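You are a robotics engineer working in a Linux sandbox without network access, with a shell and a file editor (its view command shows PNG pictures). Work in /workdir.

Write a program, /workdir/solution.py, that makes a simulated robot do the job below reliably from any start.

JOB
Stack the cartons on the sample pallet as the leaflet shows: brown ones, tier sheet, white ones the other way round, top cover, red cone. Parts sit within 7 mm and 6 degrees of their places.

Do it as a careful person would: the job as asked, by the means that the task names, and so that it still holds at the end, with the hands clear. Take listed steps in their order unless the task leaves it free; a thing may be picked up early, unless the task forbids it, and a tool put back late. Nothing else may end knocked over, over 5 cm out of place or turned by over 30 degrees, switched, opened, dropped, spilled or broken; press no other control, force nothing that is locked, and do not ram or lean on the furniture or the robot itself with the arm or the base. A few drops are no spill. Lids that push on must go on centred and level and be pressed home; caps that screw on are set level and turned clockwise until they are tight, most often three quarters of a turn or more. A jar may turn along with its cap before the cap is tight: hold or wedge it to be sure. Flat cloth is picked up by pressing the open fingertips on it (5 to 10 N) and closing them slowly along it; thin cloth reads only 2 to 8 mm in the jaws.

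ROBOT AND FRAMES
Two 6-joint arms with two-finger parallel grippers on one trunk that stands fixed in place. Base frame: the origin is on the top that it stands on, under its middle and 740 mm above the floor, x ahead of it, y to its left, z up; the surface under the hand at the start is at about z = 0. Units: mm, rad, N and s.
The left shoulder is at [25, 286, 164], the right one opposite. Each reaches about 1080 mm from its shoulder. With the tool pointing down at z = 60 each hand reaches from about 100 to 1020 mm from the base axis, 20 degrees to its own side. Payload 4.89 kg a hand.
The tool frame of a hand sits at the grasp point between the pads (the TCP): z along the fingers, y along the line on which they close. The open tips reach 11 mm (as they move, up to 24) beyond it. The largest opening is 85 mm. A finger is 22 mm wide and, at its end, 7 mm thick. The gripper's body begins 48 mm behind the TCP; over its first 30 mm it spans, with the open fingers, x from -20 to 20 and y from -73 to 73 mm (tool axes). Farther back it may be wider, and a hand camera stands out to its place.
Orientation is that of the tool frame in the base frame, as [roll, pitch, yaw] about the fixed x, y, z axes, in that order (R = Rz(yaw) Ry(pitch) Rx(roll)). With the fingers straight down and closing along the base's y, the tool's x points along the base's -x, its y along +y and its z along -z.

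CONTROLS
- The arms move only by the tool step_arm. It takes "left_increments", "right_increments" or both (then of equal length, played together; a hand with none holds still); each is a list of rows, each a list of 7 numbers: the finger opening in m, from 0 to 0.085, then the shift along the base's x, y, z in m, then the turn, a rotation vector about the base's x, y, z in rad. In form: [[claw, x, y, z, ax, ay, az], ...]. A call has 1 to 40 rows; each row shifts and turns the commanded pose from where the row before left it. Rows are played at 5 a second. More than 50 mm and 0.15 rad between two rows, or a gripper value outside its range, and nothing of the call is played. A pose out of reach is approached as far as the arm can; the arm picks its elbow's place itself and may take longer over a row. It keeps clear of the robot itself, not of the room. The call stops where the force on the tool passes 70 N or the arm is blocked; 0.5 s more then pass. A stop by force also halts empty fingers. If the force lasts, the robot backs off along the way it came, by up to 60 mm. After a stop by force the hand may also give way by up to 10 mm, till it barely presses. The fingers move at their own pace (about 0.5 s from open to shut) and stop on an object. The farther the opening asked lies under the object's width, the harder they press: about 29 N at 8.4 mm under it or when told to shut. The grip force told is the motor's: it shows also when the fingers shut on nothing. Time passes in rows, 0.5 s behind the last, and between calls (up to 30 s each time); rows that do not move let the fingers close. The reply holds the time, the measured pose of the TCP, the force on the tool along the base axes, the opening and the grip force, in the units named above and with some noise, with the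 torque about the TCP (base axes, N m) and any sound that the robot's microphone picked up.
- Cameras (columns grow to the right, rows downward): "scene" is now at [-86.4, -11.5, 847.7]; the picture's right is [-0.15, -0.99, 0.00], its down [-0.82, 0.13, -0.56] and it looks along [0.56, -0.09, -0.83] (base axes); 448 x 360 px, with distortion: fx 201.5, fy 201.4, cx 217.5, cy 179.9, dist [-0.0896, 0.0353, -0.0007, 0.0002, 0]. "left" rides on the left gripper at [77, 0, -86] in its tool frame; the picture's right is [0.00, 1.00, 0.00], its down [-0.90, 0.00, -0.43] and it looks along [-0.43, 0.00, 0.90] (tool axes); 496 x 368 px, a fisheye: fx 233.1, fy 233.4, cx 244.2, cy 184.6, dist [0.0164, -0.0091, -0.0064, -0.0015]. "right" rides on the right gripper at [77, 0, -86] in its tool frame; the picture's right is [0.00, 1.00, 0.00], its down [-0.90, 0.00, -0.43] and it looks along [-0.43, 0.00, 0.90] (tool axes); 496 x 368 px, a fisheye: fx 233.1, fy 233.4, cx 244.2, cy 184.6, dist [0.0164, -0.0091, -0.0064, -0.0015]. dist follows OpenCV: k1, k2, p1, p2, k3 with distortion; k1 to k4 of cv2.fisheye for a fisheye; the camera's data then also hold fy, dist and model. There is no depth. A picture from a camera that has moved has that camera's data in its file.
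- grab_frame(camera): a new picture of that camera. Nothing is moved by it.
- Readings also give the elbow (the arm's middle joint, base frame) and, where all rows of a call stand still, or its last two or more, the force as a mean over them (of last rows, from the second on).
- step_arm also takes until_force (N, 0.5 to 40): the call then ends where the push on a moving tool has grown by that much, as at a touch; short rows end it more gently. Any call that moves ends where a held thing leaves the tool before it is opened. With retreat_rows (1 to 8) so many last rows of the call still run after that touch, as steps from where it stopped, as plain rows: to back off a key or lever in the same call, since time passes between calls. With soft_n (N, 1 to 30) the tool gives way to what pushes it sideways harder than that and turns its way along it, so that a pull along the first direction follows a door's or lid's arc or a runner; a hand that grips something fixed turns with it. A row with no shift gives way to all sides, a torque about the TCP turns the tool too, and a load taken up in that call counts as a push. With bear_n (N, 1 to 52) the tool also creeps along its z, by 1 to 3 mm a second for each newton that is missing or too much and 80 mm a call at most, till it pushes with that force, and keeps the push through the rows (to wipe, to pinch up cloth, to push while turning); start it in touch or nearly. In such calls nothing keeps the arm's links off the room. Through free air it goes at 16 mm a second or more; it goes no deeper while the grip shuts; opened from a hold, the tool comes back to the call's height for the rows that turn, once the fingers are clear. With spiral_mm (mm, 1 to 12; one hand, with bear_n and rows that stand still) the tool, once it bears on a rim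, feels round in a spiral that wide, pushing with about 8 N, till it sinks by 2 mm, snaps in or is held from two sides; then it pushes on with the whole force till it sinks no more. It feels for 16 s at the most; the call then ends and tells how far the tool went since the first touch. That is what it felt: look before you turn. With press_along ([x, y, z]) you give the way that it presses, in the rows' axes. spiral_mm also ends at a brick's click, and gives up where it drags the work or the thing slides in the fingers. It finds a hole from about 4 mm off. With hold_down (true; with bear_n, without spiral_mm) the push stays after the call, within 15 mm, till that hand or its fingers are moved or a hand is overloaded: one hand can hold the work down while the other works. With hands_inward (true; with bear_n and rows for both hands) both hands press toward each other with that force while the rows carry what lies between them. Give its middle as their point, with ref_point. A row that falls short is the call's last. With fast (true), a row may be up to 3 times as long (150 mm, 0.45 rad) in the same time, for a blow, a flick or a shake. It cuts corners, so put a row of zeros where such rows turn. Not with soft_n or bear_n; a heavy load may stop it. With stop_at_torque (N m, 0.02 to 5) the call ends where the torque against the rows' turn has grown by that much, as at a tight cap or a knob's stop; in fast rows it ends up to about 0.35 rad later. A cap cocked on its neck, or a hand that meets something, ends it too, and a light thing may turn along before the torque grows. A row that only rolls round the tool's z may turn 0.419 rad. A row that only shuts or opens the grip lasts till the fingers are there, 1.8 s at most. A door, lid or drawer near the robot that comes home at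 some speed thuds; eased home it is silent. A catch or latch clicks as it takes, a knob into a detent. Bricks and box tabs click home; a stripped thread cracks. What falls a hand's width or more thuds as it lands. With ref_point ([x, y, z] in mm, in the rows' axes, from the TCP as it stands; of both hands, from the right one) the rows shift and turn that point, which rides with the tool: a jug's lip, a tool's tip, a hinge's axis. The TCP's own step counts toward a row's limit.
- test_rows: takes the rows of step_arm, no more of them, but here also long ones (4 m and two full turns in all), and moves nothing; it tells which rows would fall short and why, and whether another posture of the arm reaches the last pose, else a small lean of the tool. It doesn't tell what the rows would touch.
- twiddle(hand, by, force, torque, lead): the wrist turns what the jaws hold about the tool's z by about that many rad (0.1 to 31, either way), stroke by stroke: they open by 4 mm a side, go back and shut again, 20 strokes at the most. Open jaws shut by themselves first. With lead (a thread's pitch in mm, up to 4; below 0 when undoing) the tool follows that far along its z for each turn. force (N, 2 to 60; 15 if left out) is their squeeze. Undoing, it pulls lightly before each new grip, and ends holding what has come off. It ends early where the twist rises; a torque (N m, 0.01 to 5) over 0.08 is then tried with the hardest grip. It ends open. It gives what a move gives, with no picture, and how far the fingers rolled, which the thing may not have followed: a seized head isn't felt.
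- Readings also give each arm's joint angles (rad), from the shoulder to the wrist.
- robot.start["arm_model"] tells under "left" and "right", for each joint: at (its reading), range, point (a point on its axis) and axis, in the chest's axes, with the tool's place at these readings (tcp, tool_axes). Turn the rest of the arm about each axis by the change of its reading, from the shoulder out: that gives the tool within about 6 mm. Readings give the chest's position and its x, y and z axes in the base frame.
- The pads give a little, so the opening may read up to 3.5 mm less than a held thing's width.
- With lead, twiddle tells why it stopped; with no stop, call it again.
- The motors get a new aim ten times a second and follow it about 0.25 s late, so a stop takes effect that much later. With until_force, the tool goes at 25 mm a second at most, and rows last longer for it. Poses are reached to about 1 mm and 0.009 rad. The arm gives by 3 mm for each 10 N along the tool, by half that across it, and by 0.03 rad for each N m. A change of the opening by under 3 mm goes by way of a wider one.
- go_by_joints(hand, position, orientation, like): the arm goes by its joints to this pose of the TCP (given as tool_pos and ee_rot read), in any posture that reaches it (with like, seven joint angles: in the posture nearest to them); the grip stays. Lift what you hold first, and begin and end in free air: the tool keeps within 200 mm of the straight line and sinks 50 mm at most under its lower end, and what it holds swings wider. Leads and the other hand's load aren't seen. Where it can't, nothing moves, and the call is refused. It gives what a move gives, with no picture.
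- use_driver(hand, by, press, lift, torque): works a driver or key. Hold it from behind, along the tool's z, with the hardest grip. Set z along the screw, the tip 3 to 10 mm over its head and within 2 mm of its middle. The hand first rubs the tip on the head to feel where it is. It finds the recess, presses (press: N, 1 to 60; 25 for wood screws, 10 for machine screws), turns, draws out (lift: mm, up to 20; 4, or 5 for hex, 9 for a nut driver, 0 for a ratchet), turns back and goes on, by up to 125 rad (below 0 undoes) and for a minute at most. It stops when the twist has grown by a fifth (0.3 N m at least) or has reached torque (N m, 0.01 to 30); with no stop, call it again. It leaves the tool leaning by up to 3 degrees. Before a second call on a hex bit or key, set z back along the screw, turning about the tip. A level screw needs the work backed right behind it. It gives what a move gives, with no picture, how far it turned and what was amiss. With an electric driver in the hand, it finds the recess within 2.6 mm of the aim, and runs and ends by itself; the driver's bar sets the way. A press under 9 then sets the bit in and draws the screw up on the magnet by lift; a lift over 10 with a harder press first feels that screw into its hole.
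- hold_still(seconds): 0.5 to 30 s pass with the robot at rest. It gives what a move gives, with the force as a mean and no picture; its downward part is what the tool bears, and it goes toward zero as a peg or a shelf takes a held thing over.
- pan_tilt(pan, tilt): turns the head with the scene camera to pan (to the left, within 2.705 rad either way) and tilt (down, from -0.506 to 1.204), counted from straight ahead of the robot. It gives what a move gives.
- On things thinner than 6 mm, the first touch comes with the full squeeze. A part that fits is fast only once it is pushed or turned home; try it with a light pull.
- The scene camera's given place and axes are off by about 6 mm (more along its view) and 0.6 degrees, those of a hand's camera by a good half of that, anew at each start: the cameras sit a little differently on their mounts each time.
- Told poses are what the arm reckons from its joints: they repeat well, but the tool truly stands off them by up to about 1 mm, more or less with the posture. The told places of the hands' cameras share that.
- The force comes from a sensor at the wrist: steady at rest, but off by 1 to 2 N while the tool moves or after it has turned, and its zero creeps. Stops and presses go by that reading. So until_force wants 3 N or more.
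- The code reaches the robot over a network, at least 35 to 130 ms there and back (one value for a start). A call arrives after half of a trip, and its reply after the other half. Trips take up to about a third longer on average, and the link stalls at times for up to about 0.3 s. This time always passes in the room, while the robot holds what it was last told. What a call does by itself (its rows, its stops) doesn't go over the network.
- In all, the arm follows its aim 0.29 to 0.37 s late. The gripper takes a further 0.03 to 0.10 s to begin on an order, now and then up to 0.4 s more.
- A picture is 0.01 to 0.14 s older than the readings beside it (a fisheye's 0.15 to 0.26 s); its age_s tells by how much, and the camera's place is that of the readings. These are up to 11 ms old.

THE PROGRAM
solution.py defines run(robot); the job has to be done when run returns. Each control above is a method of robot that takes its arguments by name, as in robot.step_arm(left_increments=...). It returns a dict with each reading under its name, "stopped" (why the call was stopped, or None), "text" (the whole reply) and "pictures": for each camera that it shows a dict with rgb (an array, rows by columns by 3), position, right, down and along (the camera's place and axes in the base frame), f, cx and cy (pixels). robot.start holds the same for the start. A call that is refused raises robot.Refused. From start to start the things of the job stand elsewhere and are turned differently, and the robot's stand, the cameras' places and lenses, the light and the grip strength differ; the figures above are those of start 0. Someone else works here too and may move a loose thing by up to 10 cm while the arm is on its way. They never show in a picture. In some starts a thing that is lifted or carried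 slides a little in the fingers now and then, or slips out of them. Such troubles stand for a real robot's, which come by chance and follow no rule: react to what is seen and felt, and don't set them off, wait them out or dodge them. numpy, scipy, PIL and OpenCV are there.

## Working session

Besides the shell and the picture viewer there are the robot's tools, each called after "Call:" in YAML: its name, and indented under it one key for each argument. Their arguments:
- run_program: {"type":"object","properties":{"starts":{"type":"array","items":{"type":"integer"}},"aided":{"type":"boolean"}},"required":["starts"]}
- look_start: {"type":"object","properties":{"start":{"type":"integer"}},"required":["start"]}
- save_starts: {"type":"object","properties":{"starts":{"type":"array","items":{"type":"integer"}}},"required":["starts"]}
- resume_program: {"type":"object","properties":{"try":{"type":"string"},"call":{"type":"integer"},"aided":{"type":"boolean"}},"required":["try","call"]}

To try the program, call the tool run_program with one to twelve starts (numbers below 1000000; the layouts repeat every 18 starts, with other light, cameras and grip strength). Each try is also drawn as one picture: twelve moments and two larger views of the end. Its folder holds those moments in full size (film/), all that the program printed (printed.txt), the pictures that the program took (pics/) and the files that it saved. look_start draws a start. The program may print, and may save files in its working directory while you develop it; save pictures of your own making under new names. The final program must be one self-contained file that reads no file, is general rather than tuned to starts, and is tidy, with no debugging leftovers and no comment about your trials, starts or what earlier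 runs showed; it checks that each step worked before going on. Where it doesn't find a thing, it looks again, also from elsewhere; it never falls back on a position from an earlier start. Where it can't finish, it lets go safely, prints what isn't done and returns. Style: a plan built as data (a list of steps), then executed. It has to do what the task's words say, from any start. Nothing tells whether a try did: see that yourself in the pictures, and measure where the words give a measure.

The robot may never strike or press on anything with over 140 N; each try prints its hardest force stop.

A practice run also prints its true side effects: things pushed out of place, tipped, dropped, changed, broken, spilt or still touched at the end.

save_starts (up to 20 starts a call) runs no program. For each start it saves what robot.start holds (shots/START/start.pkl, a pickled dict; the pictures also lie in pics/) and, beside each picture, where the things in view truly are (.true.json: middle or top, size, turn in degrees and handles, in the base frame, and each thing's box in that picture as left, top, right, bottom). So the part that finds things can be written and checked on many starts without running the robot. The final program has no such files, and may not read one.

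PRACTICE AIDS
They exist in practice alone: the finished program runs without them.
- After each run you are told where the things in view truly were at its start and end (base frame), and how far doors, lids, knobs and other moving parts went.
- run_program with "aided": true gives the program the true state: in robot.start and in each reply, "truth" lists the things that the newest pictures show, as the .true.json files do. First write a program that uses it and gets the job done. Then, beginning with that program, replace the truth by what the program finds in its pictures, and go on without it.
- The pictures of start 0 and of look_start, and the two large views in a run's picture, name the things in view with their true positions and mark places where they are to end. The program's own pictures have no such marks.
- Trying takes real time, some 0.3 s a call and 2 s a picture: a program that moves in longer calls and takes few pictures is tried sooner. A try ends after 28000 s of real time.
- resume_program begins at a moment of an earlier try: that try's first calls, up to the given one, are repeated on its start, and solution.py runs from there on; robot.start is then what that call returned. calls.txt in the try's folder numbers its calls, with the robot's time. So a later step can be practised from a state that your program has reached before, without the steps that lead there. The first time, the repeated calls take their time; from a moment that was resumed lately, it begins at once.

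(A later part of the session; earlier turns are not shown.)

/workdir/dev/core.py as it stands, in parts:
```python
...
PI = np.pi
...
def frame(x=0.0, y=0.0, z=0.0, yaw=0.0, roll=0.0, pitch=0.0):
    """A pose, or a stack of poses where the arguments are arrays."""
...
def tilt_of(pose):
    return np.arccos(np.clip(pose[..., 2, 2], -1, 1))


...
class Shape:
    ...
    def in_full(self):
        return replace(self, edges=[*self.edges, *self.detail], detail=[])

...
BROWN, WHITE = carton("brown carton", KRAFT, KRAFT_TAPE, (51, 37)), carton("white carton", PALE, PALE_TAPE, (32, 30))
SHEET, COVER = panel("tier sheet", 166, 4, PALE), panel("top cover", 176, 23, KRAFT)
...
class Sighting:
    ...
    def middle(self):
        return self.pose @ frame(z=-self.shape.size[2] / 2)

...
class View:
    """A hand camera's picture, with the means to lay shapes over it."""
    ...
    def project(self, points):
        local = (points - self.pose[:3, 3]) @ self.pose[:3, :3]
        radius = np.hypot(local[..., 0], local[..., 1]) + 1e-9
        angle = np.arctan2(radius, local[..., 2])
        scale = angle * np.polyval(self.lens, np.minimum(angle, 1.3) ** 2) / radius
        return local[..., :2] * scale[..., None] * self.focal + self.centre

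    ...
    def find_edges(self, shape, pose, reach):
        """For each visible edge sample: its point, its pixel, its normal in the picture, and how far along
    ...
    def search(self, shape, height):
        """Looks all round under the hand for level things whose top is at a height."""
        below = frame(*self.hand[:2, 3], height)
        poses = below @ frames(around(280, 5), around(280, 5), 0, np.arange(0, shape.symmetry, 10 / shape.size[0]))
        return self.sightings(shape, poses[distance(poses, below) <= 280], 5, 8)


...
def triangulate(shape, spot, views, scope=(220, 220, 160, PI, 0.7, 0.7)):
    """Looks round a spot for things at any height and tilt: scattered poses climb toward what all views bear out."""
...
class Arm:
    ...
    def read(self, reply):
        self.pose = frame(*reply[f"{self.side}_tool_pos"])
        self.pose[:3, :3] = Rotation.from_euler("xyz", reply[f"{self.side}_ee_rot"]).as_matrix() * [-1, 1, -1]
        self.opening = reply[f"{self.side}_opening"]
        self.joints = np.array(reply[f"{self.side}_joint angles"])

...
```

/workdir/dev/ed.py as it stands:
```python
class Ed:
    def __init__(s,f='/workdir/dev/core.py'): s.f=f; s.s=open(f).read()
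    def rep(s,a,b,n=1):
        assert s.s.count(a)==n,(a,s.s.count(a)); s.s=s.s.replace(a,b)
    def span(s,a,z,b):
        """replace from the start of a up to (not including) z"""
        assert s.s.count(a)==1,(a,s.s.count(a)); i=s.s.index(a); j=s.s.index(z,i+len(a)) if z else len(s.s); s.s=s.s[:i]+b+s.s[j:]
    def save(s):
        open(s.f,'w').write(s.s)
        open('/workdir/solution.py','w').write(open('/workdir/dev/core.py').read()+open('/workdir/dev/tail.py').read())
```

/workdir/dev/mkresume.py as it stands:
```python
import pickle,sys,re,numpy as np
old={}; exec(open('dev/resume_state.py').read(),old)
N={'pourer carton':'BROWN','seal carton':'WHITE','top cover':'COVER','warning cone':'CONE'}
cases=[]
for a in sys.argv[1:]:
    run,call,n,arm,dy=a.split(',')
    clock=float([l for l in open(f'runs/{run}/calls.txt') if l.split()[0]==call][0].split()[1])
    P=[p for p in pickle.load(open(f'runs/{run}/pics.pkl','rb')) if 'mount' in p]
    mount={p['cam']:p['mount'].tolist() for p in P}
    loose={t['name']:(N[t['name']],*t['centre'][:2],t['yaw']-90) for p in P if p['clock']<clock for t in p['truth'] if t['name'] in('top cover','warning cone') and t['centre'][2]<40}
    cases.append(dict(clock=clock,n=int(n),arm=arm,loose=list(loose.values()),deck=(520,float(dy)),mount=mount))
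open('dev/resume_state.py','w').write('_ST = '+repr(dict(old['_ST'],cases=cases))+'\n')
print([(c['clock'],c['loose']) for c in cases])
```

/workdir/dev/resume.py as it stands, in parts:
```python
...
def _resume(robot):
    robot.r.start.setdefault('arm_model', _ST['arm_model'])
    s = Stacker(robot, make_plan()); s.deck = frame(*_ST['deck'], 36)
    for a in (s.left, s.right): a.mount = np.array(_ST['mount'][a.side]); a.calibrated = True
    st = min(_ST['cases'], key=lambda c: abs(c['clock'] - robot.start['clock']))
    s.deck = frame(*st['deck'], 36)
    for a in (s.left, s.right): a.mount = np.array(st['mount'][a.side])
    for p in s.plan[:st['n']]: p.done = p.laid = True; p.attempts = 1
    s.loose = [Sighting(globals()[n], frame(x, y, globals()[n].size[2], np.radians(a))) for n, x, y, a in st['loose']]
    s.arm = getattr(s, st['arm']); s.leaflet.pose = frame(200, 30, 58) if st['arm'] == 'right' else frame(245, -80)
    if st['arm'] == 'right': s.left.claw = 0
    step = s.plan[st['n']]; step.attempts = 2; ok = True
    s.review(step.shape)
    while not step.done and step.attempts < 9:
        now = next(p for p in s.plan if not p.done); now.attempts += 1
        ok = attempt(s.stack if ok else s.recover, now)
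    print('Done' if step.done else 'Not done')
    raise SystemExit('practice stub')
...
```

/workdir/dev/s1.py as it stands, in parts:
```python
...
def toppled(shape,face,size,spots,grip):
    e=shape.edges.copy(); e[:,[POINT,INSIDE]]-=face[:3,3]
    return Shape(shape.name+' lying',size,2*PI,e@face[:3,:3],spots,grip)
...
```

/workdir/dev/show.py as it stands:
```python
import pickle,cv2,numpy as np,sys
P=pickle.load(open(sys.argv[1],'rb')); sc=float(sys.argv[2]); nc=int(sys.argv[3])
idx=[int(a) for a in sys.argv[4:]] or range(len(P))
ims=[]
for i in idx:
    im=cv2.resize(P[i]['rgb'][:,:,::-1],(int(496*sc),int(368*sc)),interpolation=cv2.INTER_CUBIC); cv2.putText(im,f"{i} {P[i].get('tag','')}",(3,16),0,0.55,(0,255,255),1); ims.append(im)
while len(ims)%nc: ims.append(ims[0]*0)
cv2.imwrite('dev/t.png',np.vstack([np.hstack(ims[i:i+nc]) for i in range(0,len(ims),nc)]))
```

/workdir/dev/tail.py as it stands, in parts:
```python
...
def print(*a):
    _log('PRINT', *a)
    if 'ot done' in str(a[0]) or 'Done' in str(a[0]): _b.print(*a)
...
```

```bash
cd /workdir && python3 dev/show.py runs/051_start165/pics.pkl 0.8 3 69 70 71 && python3 - <<'E'
import sys; sys.path.insert(0,'/workdir/dev')
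from ed import Ed
e=Ed()
e.rep('''def triangulate(shape, spot, views, scope=(220, 220, 160, PI, 0.7, 0.7)):''','''def triangulate(shape, spot, views, scope):''')
e.rep('''(tilt_of(poses) < 0.85)''','''(tilt_of(poses) < scope[5] + 0.15)''')
e.rep('''        found = [seen for form in (shape.in_full(), *shape.toppled) for seen in triangulate(form, over, views)]
''','''        tilt = 0.7 if shape.toppled else 1.25  # a board may stand on its edge, leaning against the stack
        scope = (220, 220, 160, PI, tilt, tilt)
        found = [seen for form in (shape.in_full(), *shape.toppled) for seen in triangulate(form, over, views, scope)]
''')
e.save()
E
cp dev/core_v7.py solution.py
cat > dev/u5.py <<'E'
import os; os.environ['OMP_NUM_THREADS']=os.environ['OPENBLAS_NUM_THREADS']='1'
import pickle,sys,cv2,numpy as np,glob
cv2.setNumThreads(1)
sys.path.insert(0,'dev')
import core as C
from core import *
B=[]
for f in sorted(glob.glob('runs/04[1-9]*/pics.pkl')+glob.glob('runs/05*/pics.pkl')):
    P=pickle.load(open(f,'rb')); i=0; cnt={}
    while i+2<len(P):
        if not all(P[i+k].get('tag')=='scrutinise' for k in range(3)): i+=1; continue
        tri=P[i:i+3]; i+=3; over=frame(*(tri[1]['hand']@frame(20))[:3,3])
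        T={t['name']:t for p in tri for t in p['truth']}
        for n in ('top cover','small tier sheet'):
            t=T.get(n)
            if t and t['tilt']>8 and np.abs(t['centre'][:2]-over[:2,3]).max()<200:
                cnt[n]=cnt.get(n,0)+1
                if cnt[n]<=(8 if t['tilt']>45 else 1): B.append((f[5:17],i,tri,over,t))
def go(k):
    f,i,tri,over,t=B[k]; sh=COVER if 'cover' in t['name'] else SHEET
    V=[View(p,p['hand'],p['opening'],p['mount']) for p in tri]; out=[]
    for tilt in (0.7,1.25):
        found=triangulate(sh,over,V,(220,220,160,PI,tilt,tilt))
        d=[norm(s.middle()[:3,3]-t['centre']) for s in found]
        out+=[max([s.support for s,x in zip(found,d) if x<8],default=0),max([s.support for s,x in zip(found,d) if x>15],default=0)]
    return f,i,t['name'],t['tilt'],(t['centre'][:2]-over[:2,3]).round(),np.round(out,2)
import multiprocessing as mp
with mp.Pool(2) as pool:
    for r in pool.map(go,range(len(B)),1): print(*r)
E
python3 dev/u5.py
```

```text
043_start139 54 small tier sheet 35 [ -4. -61.] [0.91 0.32 0.91 0.  ]
043_start139 118 top cover 16 [-21.  70.] [0.89 0.24 0.89 0.31]
043_start140 107 top cover 60 [-15.  82.] [0.   0.35 0.56 0.36]
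043_start140 113 top cover 60 [-122.   86.] [0.   0.33 0.5  0.37]
043_start140 116 top cover 60 [-122. -164.] [0.89 0.28 0.89 0.32]
043_start140 146 top cover 60 [  8. 146.] [0.   0.31 0.3  0.42]
043_start140 149 top cover 60 [   6. -103.] [0.84 0.32 0.86 0.29]
043_start141 48 small tier sheet 10 [-13. -83.] [0.96 0.   0.96 0.  ]
043_start142 67 small tier sheet 10 [-30. -82.] [0.96 0.33 0.97 0.34]
043_start143 39 small tier sheet 10 [ -16. -108.] [0.92 0.26 0.92 0.26]
043_start144 75 small tier sheet 10 [ -2. -85.] [0.93 0.33 0.93 0.  ]
043_start144 139 top cover 14 [-24.  42.] [0.91 0.28 0.91 0.3 ]
047_start145 39 small tier sheet 10 [-11. -57.] [0.94 0.34 0.94 0.  ]
047_start148 103 top cover 60 [-38.  42.] [0.   0.46 0.65 0.42]
047_start148 109 top cover 60 [-139.   10.] [0.   0.31 0.31 0.37]
047_start148 139 top cover 60 [ -7. 196.] [0.   0.31 0.   0.21]
047_start148 142 top cover 60 [ -7. -54.] [0.74 0.3  0.86 0.3 ]
047_start150 134 top cover 13 [-19.  63.] [0.9  0.24 0.9  0.27]
051_start163 62 small tier sheet 10 [-15. -53.] [0.93 0.   0.93 0.  ]
051_start163 122 top cover 12 [-26.  57.] [0.95 0.31 0.95 0.  ]
051_start165 72 top cover 61 [-35.  32.] [0.   0.45 0.85 0.44]
051_start165 78 top cover 61 [-125.  149.] [0.   0.46 0.   0.39]
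051_start165 81 top cover 61 [-127. -101.] [0.   0.3  0.76 0.35]
051_start165 111 top cover 69 [-145.  189.] [0.   0.39 0.   0.38]
051_start165 114 top cover 69 [-146.  -61.] [0.   0.33 0.   0.29]
051_start165 126 top cover 69 [-170.   -3.] [0.   0.31 0.   0.39]
051_start165 156 top cover 69 [-18. 122.] [0.   0.4  0.   0.31]
051_start165 159 top cover 69 [ -17. -127.] [0.   0.31 0.   0.35]
051_start166 180 top cover 60 [-24.  46.] [0.   0.33 0.86 0.43]
051_start166 189 top cover 60 [-40.  37.] [0.   0.43 0.84 0.48]
051_start166 219 top cover 60 [-125.   -3.] [0.   0.29 0.81 0.28]
051_start166 234 top cover 60 [-63. -28.] [0.   0.31 0.86 0.31]
051_start166 264 top cover 60 [-1. 24.] [0.   0.32 0.85 0.36]
051_start168 44 small tier sheet 35 [-13. -62.] [0.86 0.23 0.86 0.  ]
051_start168 109 top cover 12 [-44.  65.] [0.95 0.48 0.95 0.48]
```

View /workdir/dev/t.png

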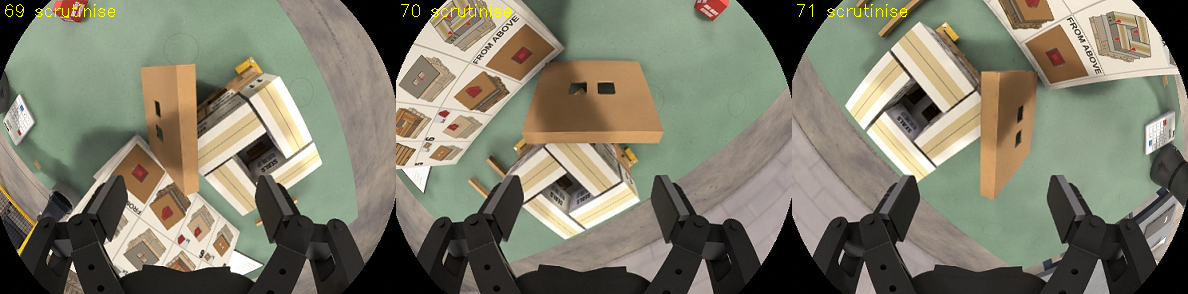

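```bash
cd /workdir && sed -e "s/t\['tilt'\]>8 and/t['tilt']<=8 and not (n!='top cover' and any(q['name']=='seal carton' and q['centre'][2]>100 for p in tri for q in p['truth'])) and/" dev/u5.py > dev/u6.py && python3 dev/u6.py | awk '{print $1,$2,$4,$(NF-4),$(NF-3),$(NF-2),$(NF-1),$NF}' | tr -d '[]' | awk '{printf "%s | ", $0; if (NR%2==0) print ""}'; python3 dev/mkresume.py 051_start165,265,9,left,-150 && python3 - <<'E'
s={}; exec(open('/workdir/dev/resume_state.py').read(),s); st=s['_ST']
st['cases'][0]['loose']=[l for l in st['cases'][0]['loose'] if l[0]!='COVER']
open('/workdir/dev/resume_state.py','w').write('_ST = '+repr(st)+'\n')
E
sed -i 's/frame(245, -80)/frame(243, -233)/' dev/resume.py; cat dev/core.py dev/tail.py dev/resume.py dev/resume_state.py > solution.py
```

```text
041_start116 13 cover 196. 0.75 0.53 0.75 0.53 | 041_start116 33 tier 0.92 0.47 0.92 0.  | 
041_start121 12 cover 151. 0.88 0.54 0.88 0.54 | 041_start121 42 tier 0.88 0. 0.88 0.  | 
041_start125 46 tier 0.86 0. 0.86 0.  | 041_start125 68 cover 185. 0.87 0.33 0.87 0.34 | 
041_start127 46 tier 0.94 0. 0.94 0.  | 041_start127 97 cover 0.95 0. 0.95 0.  | 
042_start131 34 tier 0.99 0.42 0.99 0.  | 043_start139 19 cover 81. 0.96 0.47 0.96 0.48 | 
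043_start140 44 tier 94. 0.97 0.31 0.97 0.31 | 043_start140 88 cover 173. 0.88 0.41 0.88 0.34 | 
043_start141 30 tier 0.88 0.3 0.88 0.  | 043_start141 92 cover 0.96 0.31 0.96 0.3  | 
043_start142 43 tier -128. 0.97 0.41 0.97 0.48 | 043_start143 64 cover 119. 0.96 0. 0.97 0.33 | 
043_start144 13 cover 186. 0.94 0.48 0.94 0.48 | 043_start144 62 tier 0.94 0.35 0.94 0.  | 
044_start141 6 cover 141. 0.95 0.34 0.95 0.34 | 046_start143 3 cover 0.9 0.32 0.9 0.3  | 
047_start145 52 tier 7. 0.96 0.31 0.96 0.29 | 047_start146 25 cover -4. 0.98 0.32 0.98 0.31 | 
047_start146 57 tier 0.99 0.29 0.99 0.  | 047_start147 46 tier -4. 0.98 0. 0.98 0.32 | 
047_start148 20 cover 31. 0.98 0.41 0.98 0.41 | 047_start148 47 tier 0.97 0. 0.97 0.  | 
047_start149 30 tier 0.88 0.29 0.88 0.  | 047_start149 110 cover -114. 0.95 0.32 0.95 0.32 | 
047_start150 44 tier 0.96 0.23 0.96 0.  | 047_start150 147 cover 1. 0.89 0.25 0.89 0.29 | 
048_start146 3 tier 119. 0.96 0.3 0.96 0.22 | 049_start145 3 tier 0.96 0.26 0.96 0.  | 
051_start163 102 cover 180. 0.76 0.27 0.76 0.25 | 051_start164 13 cover 183. 0.99 0.45 0.99 0.44 | 
051_start164 38 tier 0.96 0. 0.96 0.  | 051_start166 18 cover 157. 0.98 0.43 0.98 0.42 | 
051_start166 35 tier 0.89 0.3 0.89 0.  | 051_start167 46 tier 0.97 0.22 0.98 0.  | 
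051_start167 82 cover 0.91 0.37 0.91 0.  | 051_start168 12 cover 109. 0.89 0.55 0.89 0.55 | 
[(528.6, [('COVER', 357.0, 115.0, 90.0), ('CONE', 423.0, 290.0, -241.0)])]
```

Call:
resume_program:
  try: "051_start165"
  call: 265
  aided: true

```text
start 165: the program crashed; ended at 590 s after 33 calls; force stops 0; side effects: none; picture: runs/052_start165/film.png
truly, at the start (base frame, mm): pourer carton middle [685.0, -240.0, 28.0], turned -48.0 degrees; pourer carton middle [643.0, 29.0, 28.0], turned -13.0 degrees; pourer carton middle [637.0, -375.0, 28.0], turned 151.0 degrees; pourer carton middle [606.0, 127.0, 28.0], turned 8.0 degrees; seal carton middle [631.0, 344.0, 28.0], turned 175.0 degrees; seal carton middle [665.0, -500.0, 28.0], turned -168.0 degrees; seal carton middle [652.0, 242.0, 28.0], turned -175.0 degrees; seal carton middle [602.0, -647.0, 28.0], turned 28.0 degrees; small tier sheet middle [465.0, -385.0, 20.0], turned 90.0 degrees; top cover middle [357.0, 115.0, 12.0], turned 180.0 degrees; warning cone middle [423.0, 290.0, 35.0], turned -151.0 degrees; sample pallet middle [520.0, -150.0, 18.0], turned 90.0 degrees
truly, at the end (base frame, mm): pourer carton middle [463.0, -123.0, 64.0], turned -90.0 degrees; pourer carton middle [493.0, -206.0, 64.0], turned -180.0 degrees; pourer carton middle [546.0, -93.0, 64.0], turned 0.0 degrees; seal carton middle [493.0, -94.0, 123.0], turned 180.0 degrees; seal carton middle [463.0, -176.0, 123.0], turned -90.0 degrees; seal carton middle [577.0, -122.0, 123.0], turned 90.0 degrees; seal carton middle [547.0, -207.0, 123.0], turned 0.0 degrees; small tier sheet middle [520.0, -150.0, 93.0], turned 90.0 degrees; top cover middle [520.0, -150.0, 142.0], turned -90.0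 degrees; warning cone middle [423.0, 290.0, 35.0], turned -151.0 degrees; sample pallet middle [520.0, -150.0, 18.0], turned 90.0 degrees; leaflet middle [241.0, -233.0, 133.0], turned 90.0 degrees
Done
practice stub
```

```bash
cd /workdir && cp dev/core_v7.py solution.py; grep -e PRINT -e chose -e "done " -e inspect -e Error -e feel -e SHORT runs/052*/log.txt | sed -e 's/  */ /g' | cut -c1-150
```

```text
 540.9 c7 chose left top cover [423.5 -25.5 88.5 142.3 -0.1 61.2] sup 0.83 ev -inf ERR [-0.5 0.3 -0. 0.3] tilt 61
 570.8 c20 feel False short by [-0.1 0.2 0.8] op 27.9 grip 0.0 F [0.5, 0.4, -0.6] [-0.07, -0.05, -0.07]
 586.0 c29 feel True short by [-0.4 -0.5 10.5] op 15.6 grip 10.9 F [0.2, -0.4, 0.8] [0.03, -0.03, 0.0]
 590.4 c33 inspect pic 10 top cover [ 519.8 -150.1 153. -0.1 0. 0. ] sup 0.95 ev 64 ERR [-0.2 -0.1 -0.5 -0.1] tilt 0
 590.4 c33 done xxxxxxxxxx.
 590.4 c33 PRINT Done
```

```bash
cd /workdir && for r in 051_start166 051_start167 051_start164; do grep -B2 "not where" runs/$r/log.txt | sed -e 's/  */ /g' | cut -c1-150; done
```

```text
1130.2 c452 pick pic 126 white carton/foot-1.6 [571.1 -5.8 49.2 1.7 -0.9 0.5] sup 0.62 ev 38 ERR [-1.1 0.8 -0.8 0.7] tilt 90
1132.2 c454 pick pic 127 white carton/foot-1.6 [571.2 -6.3 49.2 1.9 -0.9 0.5] sup 0.48 ev 18 ERR [-1. 0.3 -0.8 0.9] tilt 90
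1132.2 c454 PRINT Upset: the white carton is not where it was
--
1191.0 c471 clearing [551. 412.3 50.1 104.9 57.3 0. ]
1195.3 c474 pick pic 135 white carton/foot-1.6 [570.8 -6.1 49.2 1.8 -2.7 -0.6] sup 0.54 ev 24 ERR [-0.9 -0.2 -0.8 0.8] tilt 90
1195.3 c474 PRINT Upset: the white carton is not where it was
--
1326.7 c518 clearing [551. 412.3 50.1 104.9 57.3 0. ]
1331.2 c521 pick pic 152 white carton/foot-1.6 [571.9 -10.7 47.9 2.2 -6.7 -1.4] sup 0.51 ev 19 ERR [ 0.6 -3.6 -1.9 0.2] tilt 90
1331.2 c521 PRINT Upset: the white carton is not where it was
 998.6 c431 pick pic 120 white carton/foot-1.6 [ 536.1 -275.5 50. 171.4 -5.3 -0.1] sup 0.58 ev 32 ERR [ 1.4 1.8 0.2 -0.6] tilt 90
1000.7 c433 pick pic 121 white carton/foot-1.6 [ 535.7 -276.8 49.9 170. -5.3 -0.2] sup 0.42 ev 4 ERR [ 1. 0.5 0. -2. ] tilt 90
1000.7 c433 PRINT Upset: the white carton is not where it was
1248.9 c533 pick pic 150 red cone [492.4 1.3 70.6 94.4 0.2 -0.1] sup 0.81 ev 27 ERR [ 0.3 0.4 0.6 -0.6] tilt 0
1250.8 c535 pick pic 151 red cone [492.5 -0.1 70.6 94. 0.2 -0.1] sup 0.54 ev 9 ERR [ 0.4 -1. 0.6 -1. ] tilt 0
1250.8 c535 PRINT Upset: the red cone is not where it was
```

```bash
cd /workdir && cat > dev/u7.py <<'E'
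import pickle,sys,cv2,numpy as np
sys.path.insert(0,'dev')
from core import *
ims=[]
for r,i,p in (('051_start166',126,[571.1,-5.8,49.2,1.7,-0.9,0.5]),('051_start166',127,[571.2,-6.3,49.2,1.9,-0.9,0.5]),('051_start167',121,[535.7,-276.8,49.9,170,-5.3,-0.2])):
    q=pickle.load(open(f'runs/{r}/pics.pkl','rb'))[i]; v=View(q,q['hand'],q['opening'],q['mount'])
    sh=WHITE.toppled[0]; T=frame(*p[:3],*np.radians(p[3:]))
    c=v.project(T[None,:3,3])[0]; R=120; k=500/(2*R)
    M=np.array([[k,0,-(c[0]-R)*k],[0,k,-(c[1]-R)*k]])
    im=cv2.warpAffine(q['rgb'][:,:,::-1].copy(),M,(500,500),flags=cv2.INTER_CUBIC)
    pts,px,n,off=v.find_edges(sh,T,1.5)
    for u,o in zip(px,off):
        cv2.circle(im,tuple(np.int32(M@np.r_[u,1])),2,(0,0,255) if np.isnan(o) else (255,0,0) if abs(o)<1 else (0,200,255),-1)
    ims.append(im)
cv2.imwrite('dev/t.png',np.hstack(ims))
E
python3 dev/u7.py
python3 - <<'E'
import glob,re,numpy as np
# support at a pick look, by whether the sighting was right
good={};bad={}
for f in glob.glob('/workdir/runs/0[345]*/log.txt'):
    for l in open(f):
        m=re.search(r'pick pic \d+ (.*?) \[.*sup ([\d.]+) ev \S+ ERR \[([^\]]*)\]',l)
        if not m: continue
        e=np.array(m[3].split(),float); k=('toppled' if 'foot' in m[1] else m[1].split()[-1])
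        (good if np.linalg.norm(e[:3])<(6 if 'cone/' not in m[1] else 25) else bad).setdefault(k,[]).append(float(m[2]))
for k in good: print(k,len(good[k]),'right lowest',np.sort(good[k])[:10],'wrong highest',np.sort(bad.get(k,[]))[::-1][:12])
E
```

```text
carton 905 right lowest [0.56 0.57 0.6  0.63 0.64 0.64 0.65 0.68 0.69 0.69] wrong highest [0.76 0.66 0.64 0.64 0.61 0.51 0.45 0.34 0.   0.  ]
sheet 112 right lowest [0.87 0.87 0.87 0.87 0.88 0.88 0.88 0.89 0.89 0.89] wrong highest []
cover 89 right lowest [0.57 0.59 0.63 0.71 0.71 0.73 0.74 0.75 0.82 0.83] wrong highest [0.43]
cone 92 right lowest [0.54 0.57 0.63 0.65 0.68 0.7  0.73 0.73 0.75 0.77] wrong highest []
toppled 124 right lowest [0.42 0.45 0.48 0.51 0.54 0.56 0.56 0.58 0.58 0.59] wrong highest [0.67 0.63 0.61 0.58]
```

View /workdir/dev/t.png

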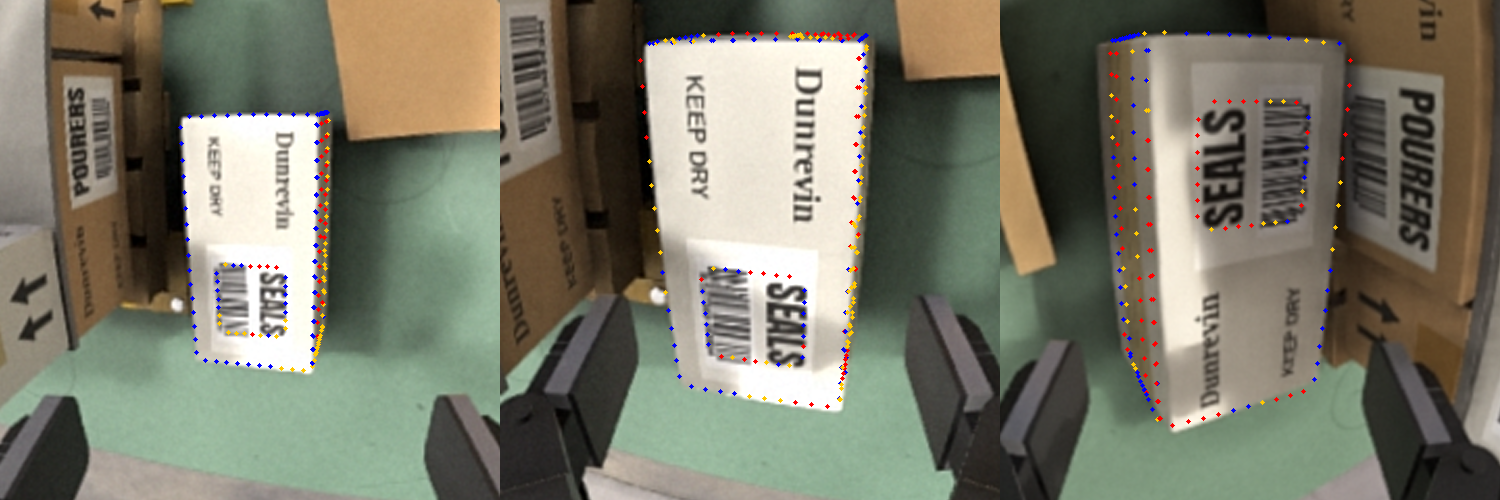

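```bash
cd /workdir && python3 - <<'E'
import sys; sys.path.insert(0,'/workdir/dev')
from ed import Ed
e=Ed()
e.rep('''                if seen.support < 0.55:
''','''                if seen.support < (0.55 if shape.foot is None else 0.4):
''')
e.save()
E
cp dev/core.py solution.py && cp dev/core.py dev/core_v8.py && awk 'length>120' solution.py; python3 -m pyflakes solution.py 2>/dev/null; python3 - <<'E'
import ast,collections,re
src=open('/workdir/solution.py').read(); t=ast.parse(src)
words=collections.Counter(re.findall(r'[A-Za-z_]\w*',src))
names={n.name for n in ast.walk(t) if isinstance(n,(ast.FunctionDef,ast.ClassDef))}|{n.id for n in ast.walk(t) if isinstance(n,ast.Name) and isinstance(n.ctx,ast.Store)}|{a.asname or a.name for n in ast.walk(t) if isinstance(n,(ast.Import,ast.ImportFrom)) for a in n.names}
print('used once:',[n for n in names if words[n]<2])
print([l for l in src.splitlines() if re.search(r'truth|open\(|pickle|imwrite|debug|trial|\bseed\b|sleep',l)])
E
diff dev/core_v6.py solution.py
```

```text
used once: ['__post_init__']
[]
28a29,32
> class Snag(Upset):
>     """A hand did not get to its goal."""
> 
> 
132a137
>     blank: tuple = ()  # points without print that tell it from a printed face of the same outline
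144c149
<     def may_lie(self, face, foot, size, spots, grip):
---
>     def may_lie(self, face, foot, size, spots, grip, blank=()):
148c153
<         self.toppled.append(Shape(self.name, size, 2 * PI, edges @ face[:3, :3], spots, grip, foot=foot))
---
>         self.toppled.append(Shape(self.name, size, 2 * PI, edges @ face[:3, :3], spots, grip, foot=foot, blank=blank))
186c191,192
<     shape.may_lie(side, -PI / 2, (110, 55, 50), {card: unprinted}, Grip(-9, 66, 55, 49.5))
---
>     lettering = grid(23 + around(12, 3), around(9, 3), 0)
>     shape.may_lie(side, -PI / 2, (110, 55, 50), {card: unprinted}, Grip(-9, 66, 55, 49.5), -lettering)
188c194
<     shape.may_lie(bottom, PI / 2, (110, 50, 55), {card: np.r_[plain / 4, plain]}, grip)
---
>     shape.may_lie(bottom, PI / 2, (110, 50, 55), {card: np.r_[plain / 4, plain]}, grip, np.r_[lettering, -lettering])
297a304
>         self.ink = cv2.morphologyEx(np.sqrt(self.light[..., 1]), cv2.MORPH_BLACKHAT, np.ones((15, 15))) * self.clear
385a393,396
>     def stray_print(self, shape, pose):
>         """How much it speaks against a pose that there is print where the shape has none."""
>         return (self.at(self.ink, transform(pose, np.reshape(shape.blank, (-1, 3)))) > 12).sum() / 250
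> 
448c459
< def triangulate(shape, spot, views, scope=(220, 220, 160, PI, 0.7, 0.7)):
---
> def triangulate(shape, spot, views, scope):
457c468
<         return (contrast + 0.4 * colour(poses)) * (tilt_of(poses) < 0.85)
---
>         return (contrast + 0.4 * colour(poses)) * (tilt_of(poses) < scope[5] + 0.15)
485,486c496,497
<             verdicts = [view.judge(shape, pose) for view in views]
<             found.append(Sighting(shape, pose, np.mean([verdict.support for verdict in verdicts])))
---
>             support = np.mean([view.judge(shape, pose).support - view.stray_print(shape, pose) for view in views])
>             found.append(Sighting(shape, pose, support))
581c592
<             raise Upset(stopped or f"the {self.side} hand does not get to its goal")
---
>             raise Snag(stopped or f"the {self.side} hand does not get to its goal")
749c760
<         self.snags = []  # poses on the way to which the fingers met something
---
>         self.snags = []  # grips that the hand has set out for and not got to
825c836,838
<         found = [seen for form in (shape.in_full(), *shape.toppled) for seen in triangulate(form, over, views)]
---
>         tilt = 0.7 if shape.toppled else 1.25  # a board may stand on its edge, leaning against the stack
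>         scope = (220, 220, 160, PI, tilt, tilt)
>         found = [seen for form in (shape.in_full(), *shape.toppled) for seen in triangulate(form, over, views, scope)]
848a862,869
>     def review(self, shape):
>         """Looks for a stray thing around the hand, and at the top of the stack unless that thing may cover it."""
>         self.scrutinise(shape, self.arm.pose)
>         heights = [seen.pose[2, 3] - seen.shape.size[2] for seen in self.loose if seen.shape.name == shape.name]
>         tiers = [step.shape for step in self.plan if step.laid]
>         if shape in tiers or (tiers and heights and max(heights) < 25):
>             self.inspect(tiers[-1])
> 
943,954c964,978
<         view = arm.look(at_height(hand(120), max(hand(120)[2, 3], height)), hand(120), claw=85)
<         for look in range(4):
<             seen = view.locate(shape, pose, 40)
<             if seen.support < 0.55:
<                 raise Upset(f"the {shape.name} is not where it was")
<             shift, pose = distance(seen.pose, pose), seen.pose
<             if look and shift < 5:
<                 break
<             view = arm.look(hand(45), claw=opening)
<         arm.move(hand(35))
<         arm.feel(hand(0), 8)
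<         if distance(arm.pose, hand(0)) > 14:
---
>         try:
>             view = arm.look(at_height(hand(120), max(hand(120)[2, 3], height)), hand(120), claw=85)
>             for look in range(4):
>                 seen = view.locate(shape, pose, 40)
>                 if seen.support < (0.55 if shape.foot is None else 0.4):
>                     raise Upset(f"the {shape.name} is not where it was")
>                 shift, pose = distance(seen.pose, pose), seen.pose
>                 if look and shift < 5:
>                     break
>                 view = arm.look(hand(45), claw=opening)
>             arm.move(hand(35))
>             arm.feel(hand(0), 8)
>             if distance(arm.pose, hand(0)) > 14:
>                 raise Snag(f"the fingers met something at the {shape.name}")
>         except Snag:
956c980
<             raise Upset(f"the fingers met something at the {shape.name}")
---
>             raise
1072c1096
<         self.scrutinise(step.shape, arm.pose)
---
>         self.review(step.shape)
1082d1105
<         """Looks at how things stand around the hand and on the pallet after an upset."""
1085,1088c1108
<             spot = self.arm.pose
<             if any(other.laid for other in self.plan if other.shape is step.shape):
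<                 self.inspect(step.shape)
<             self.scrutinise(step.shape, spot)
---
>             self.review(step.shape)
```

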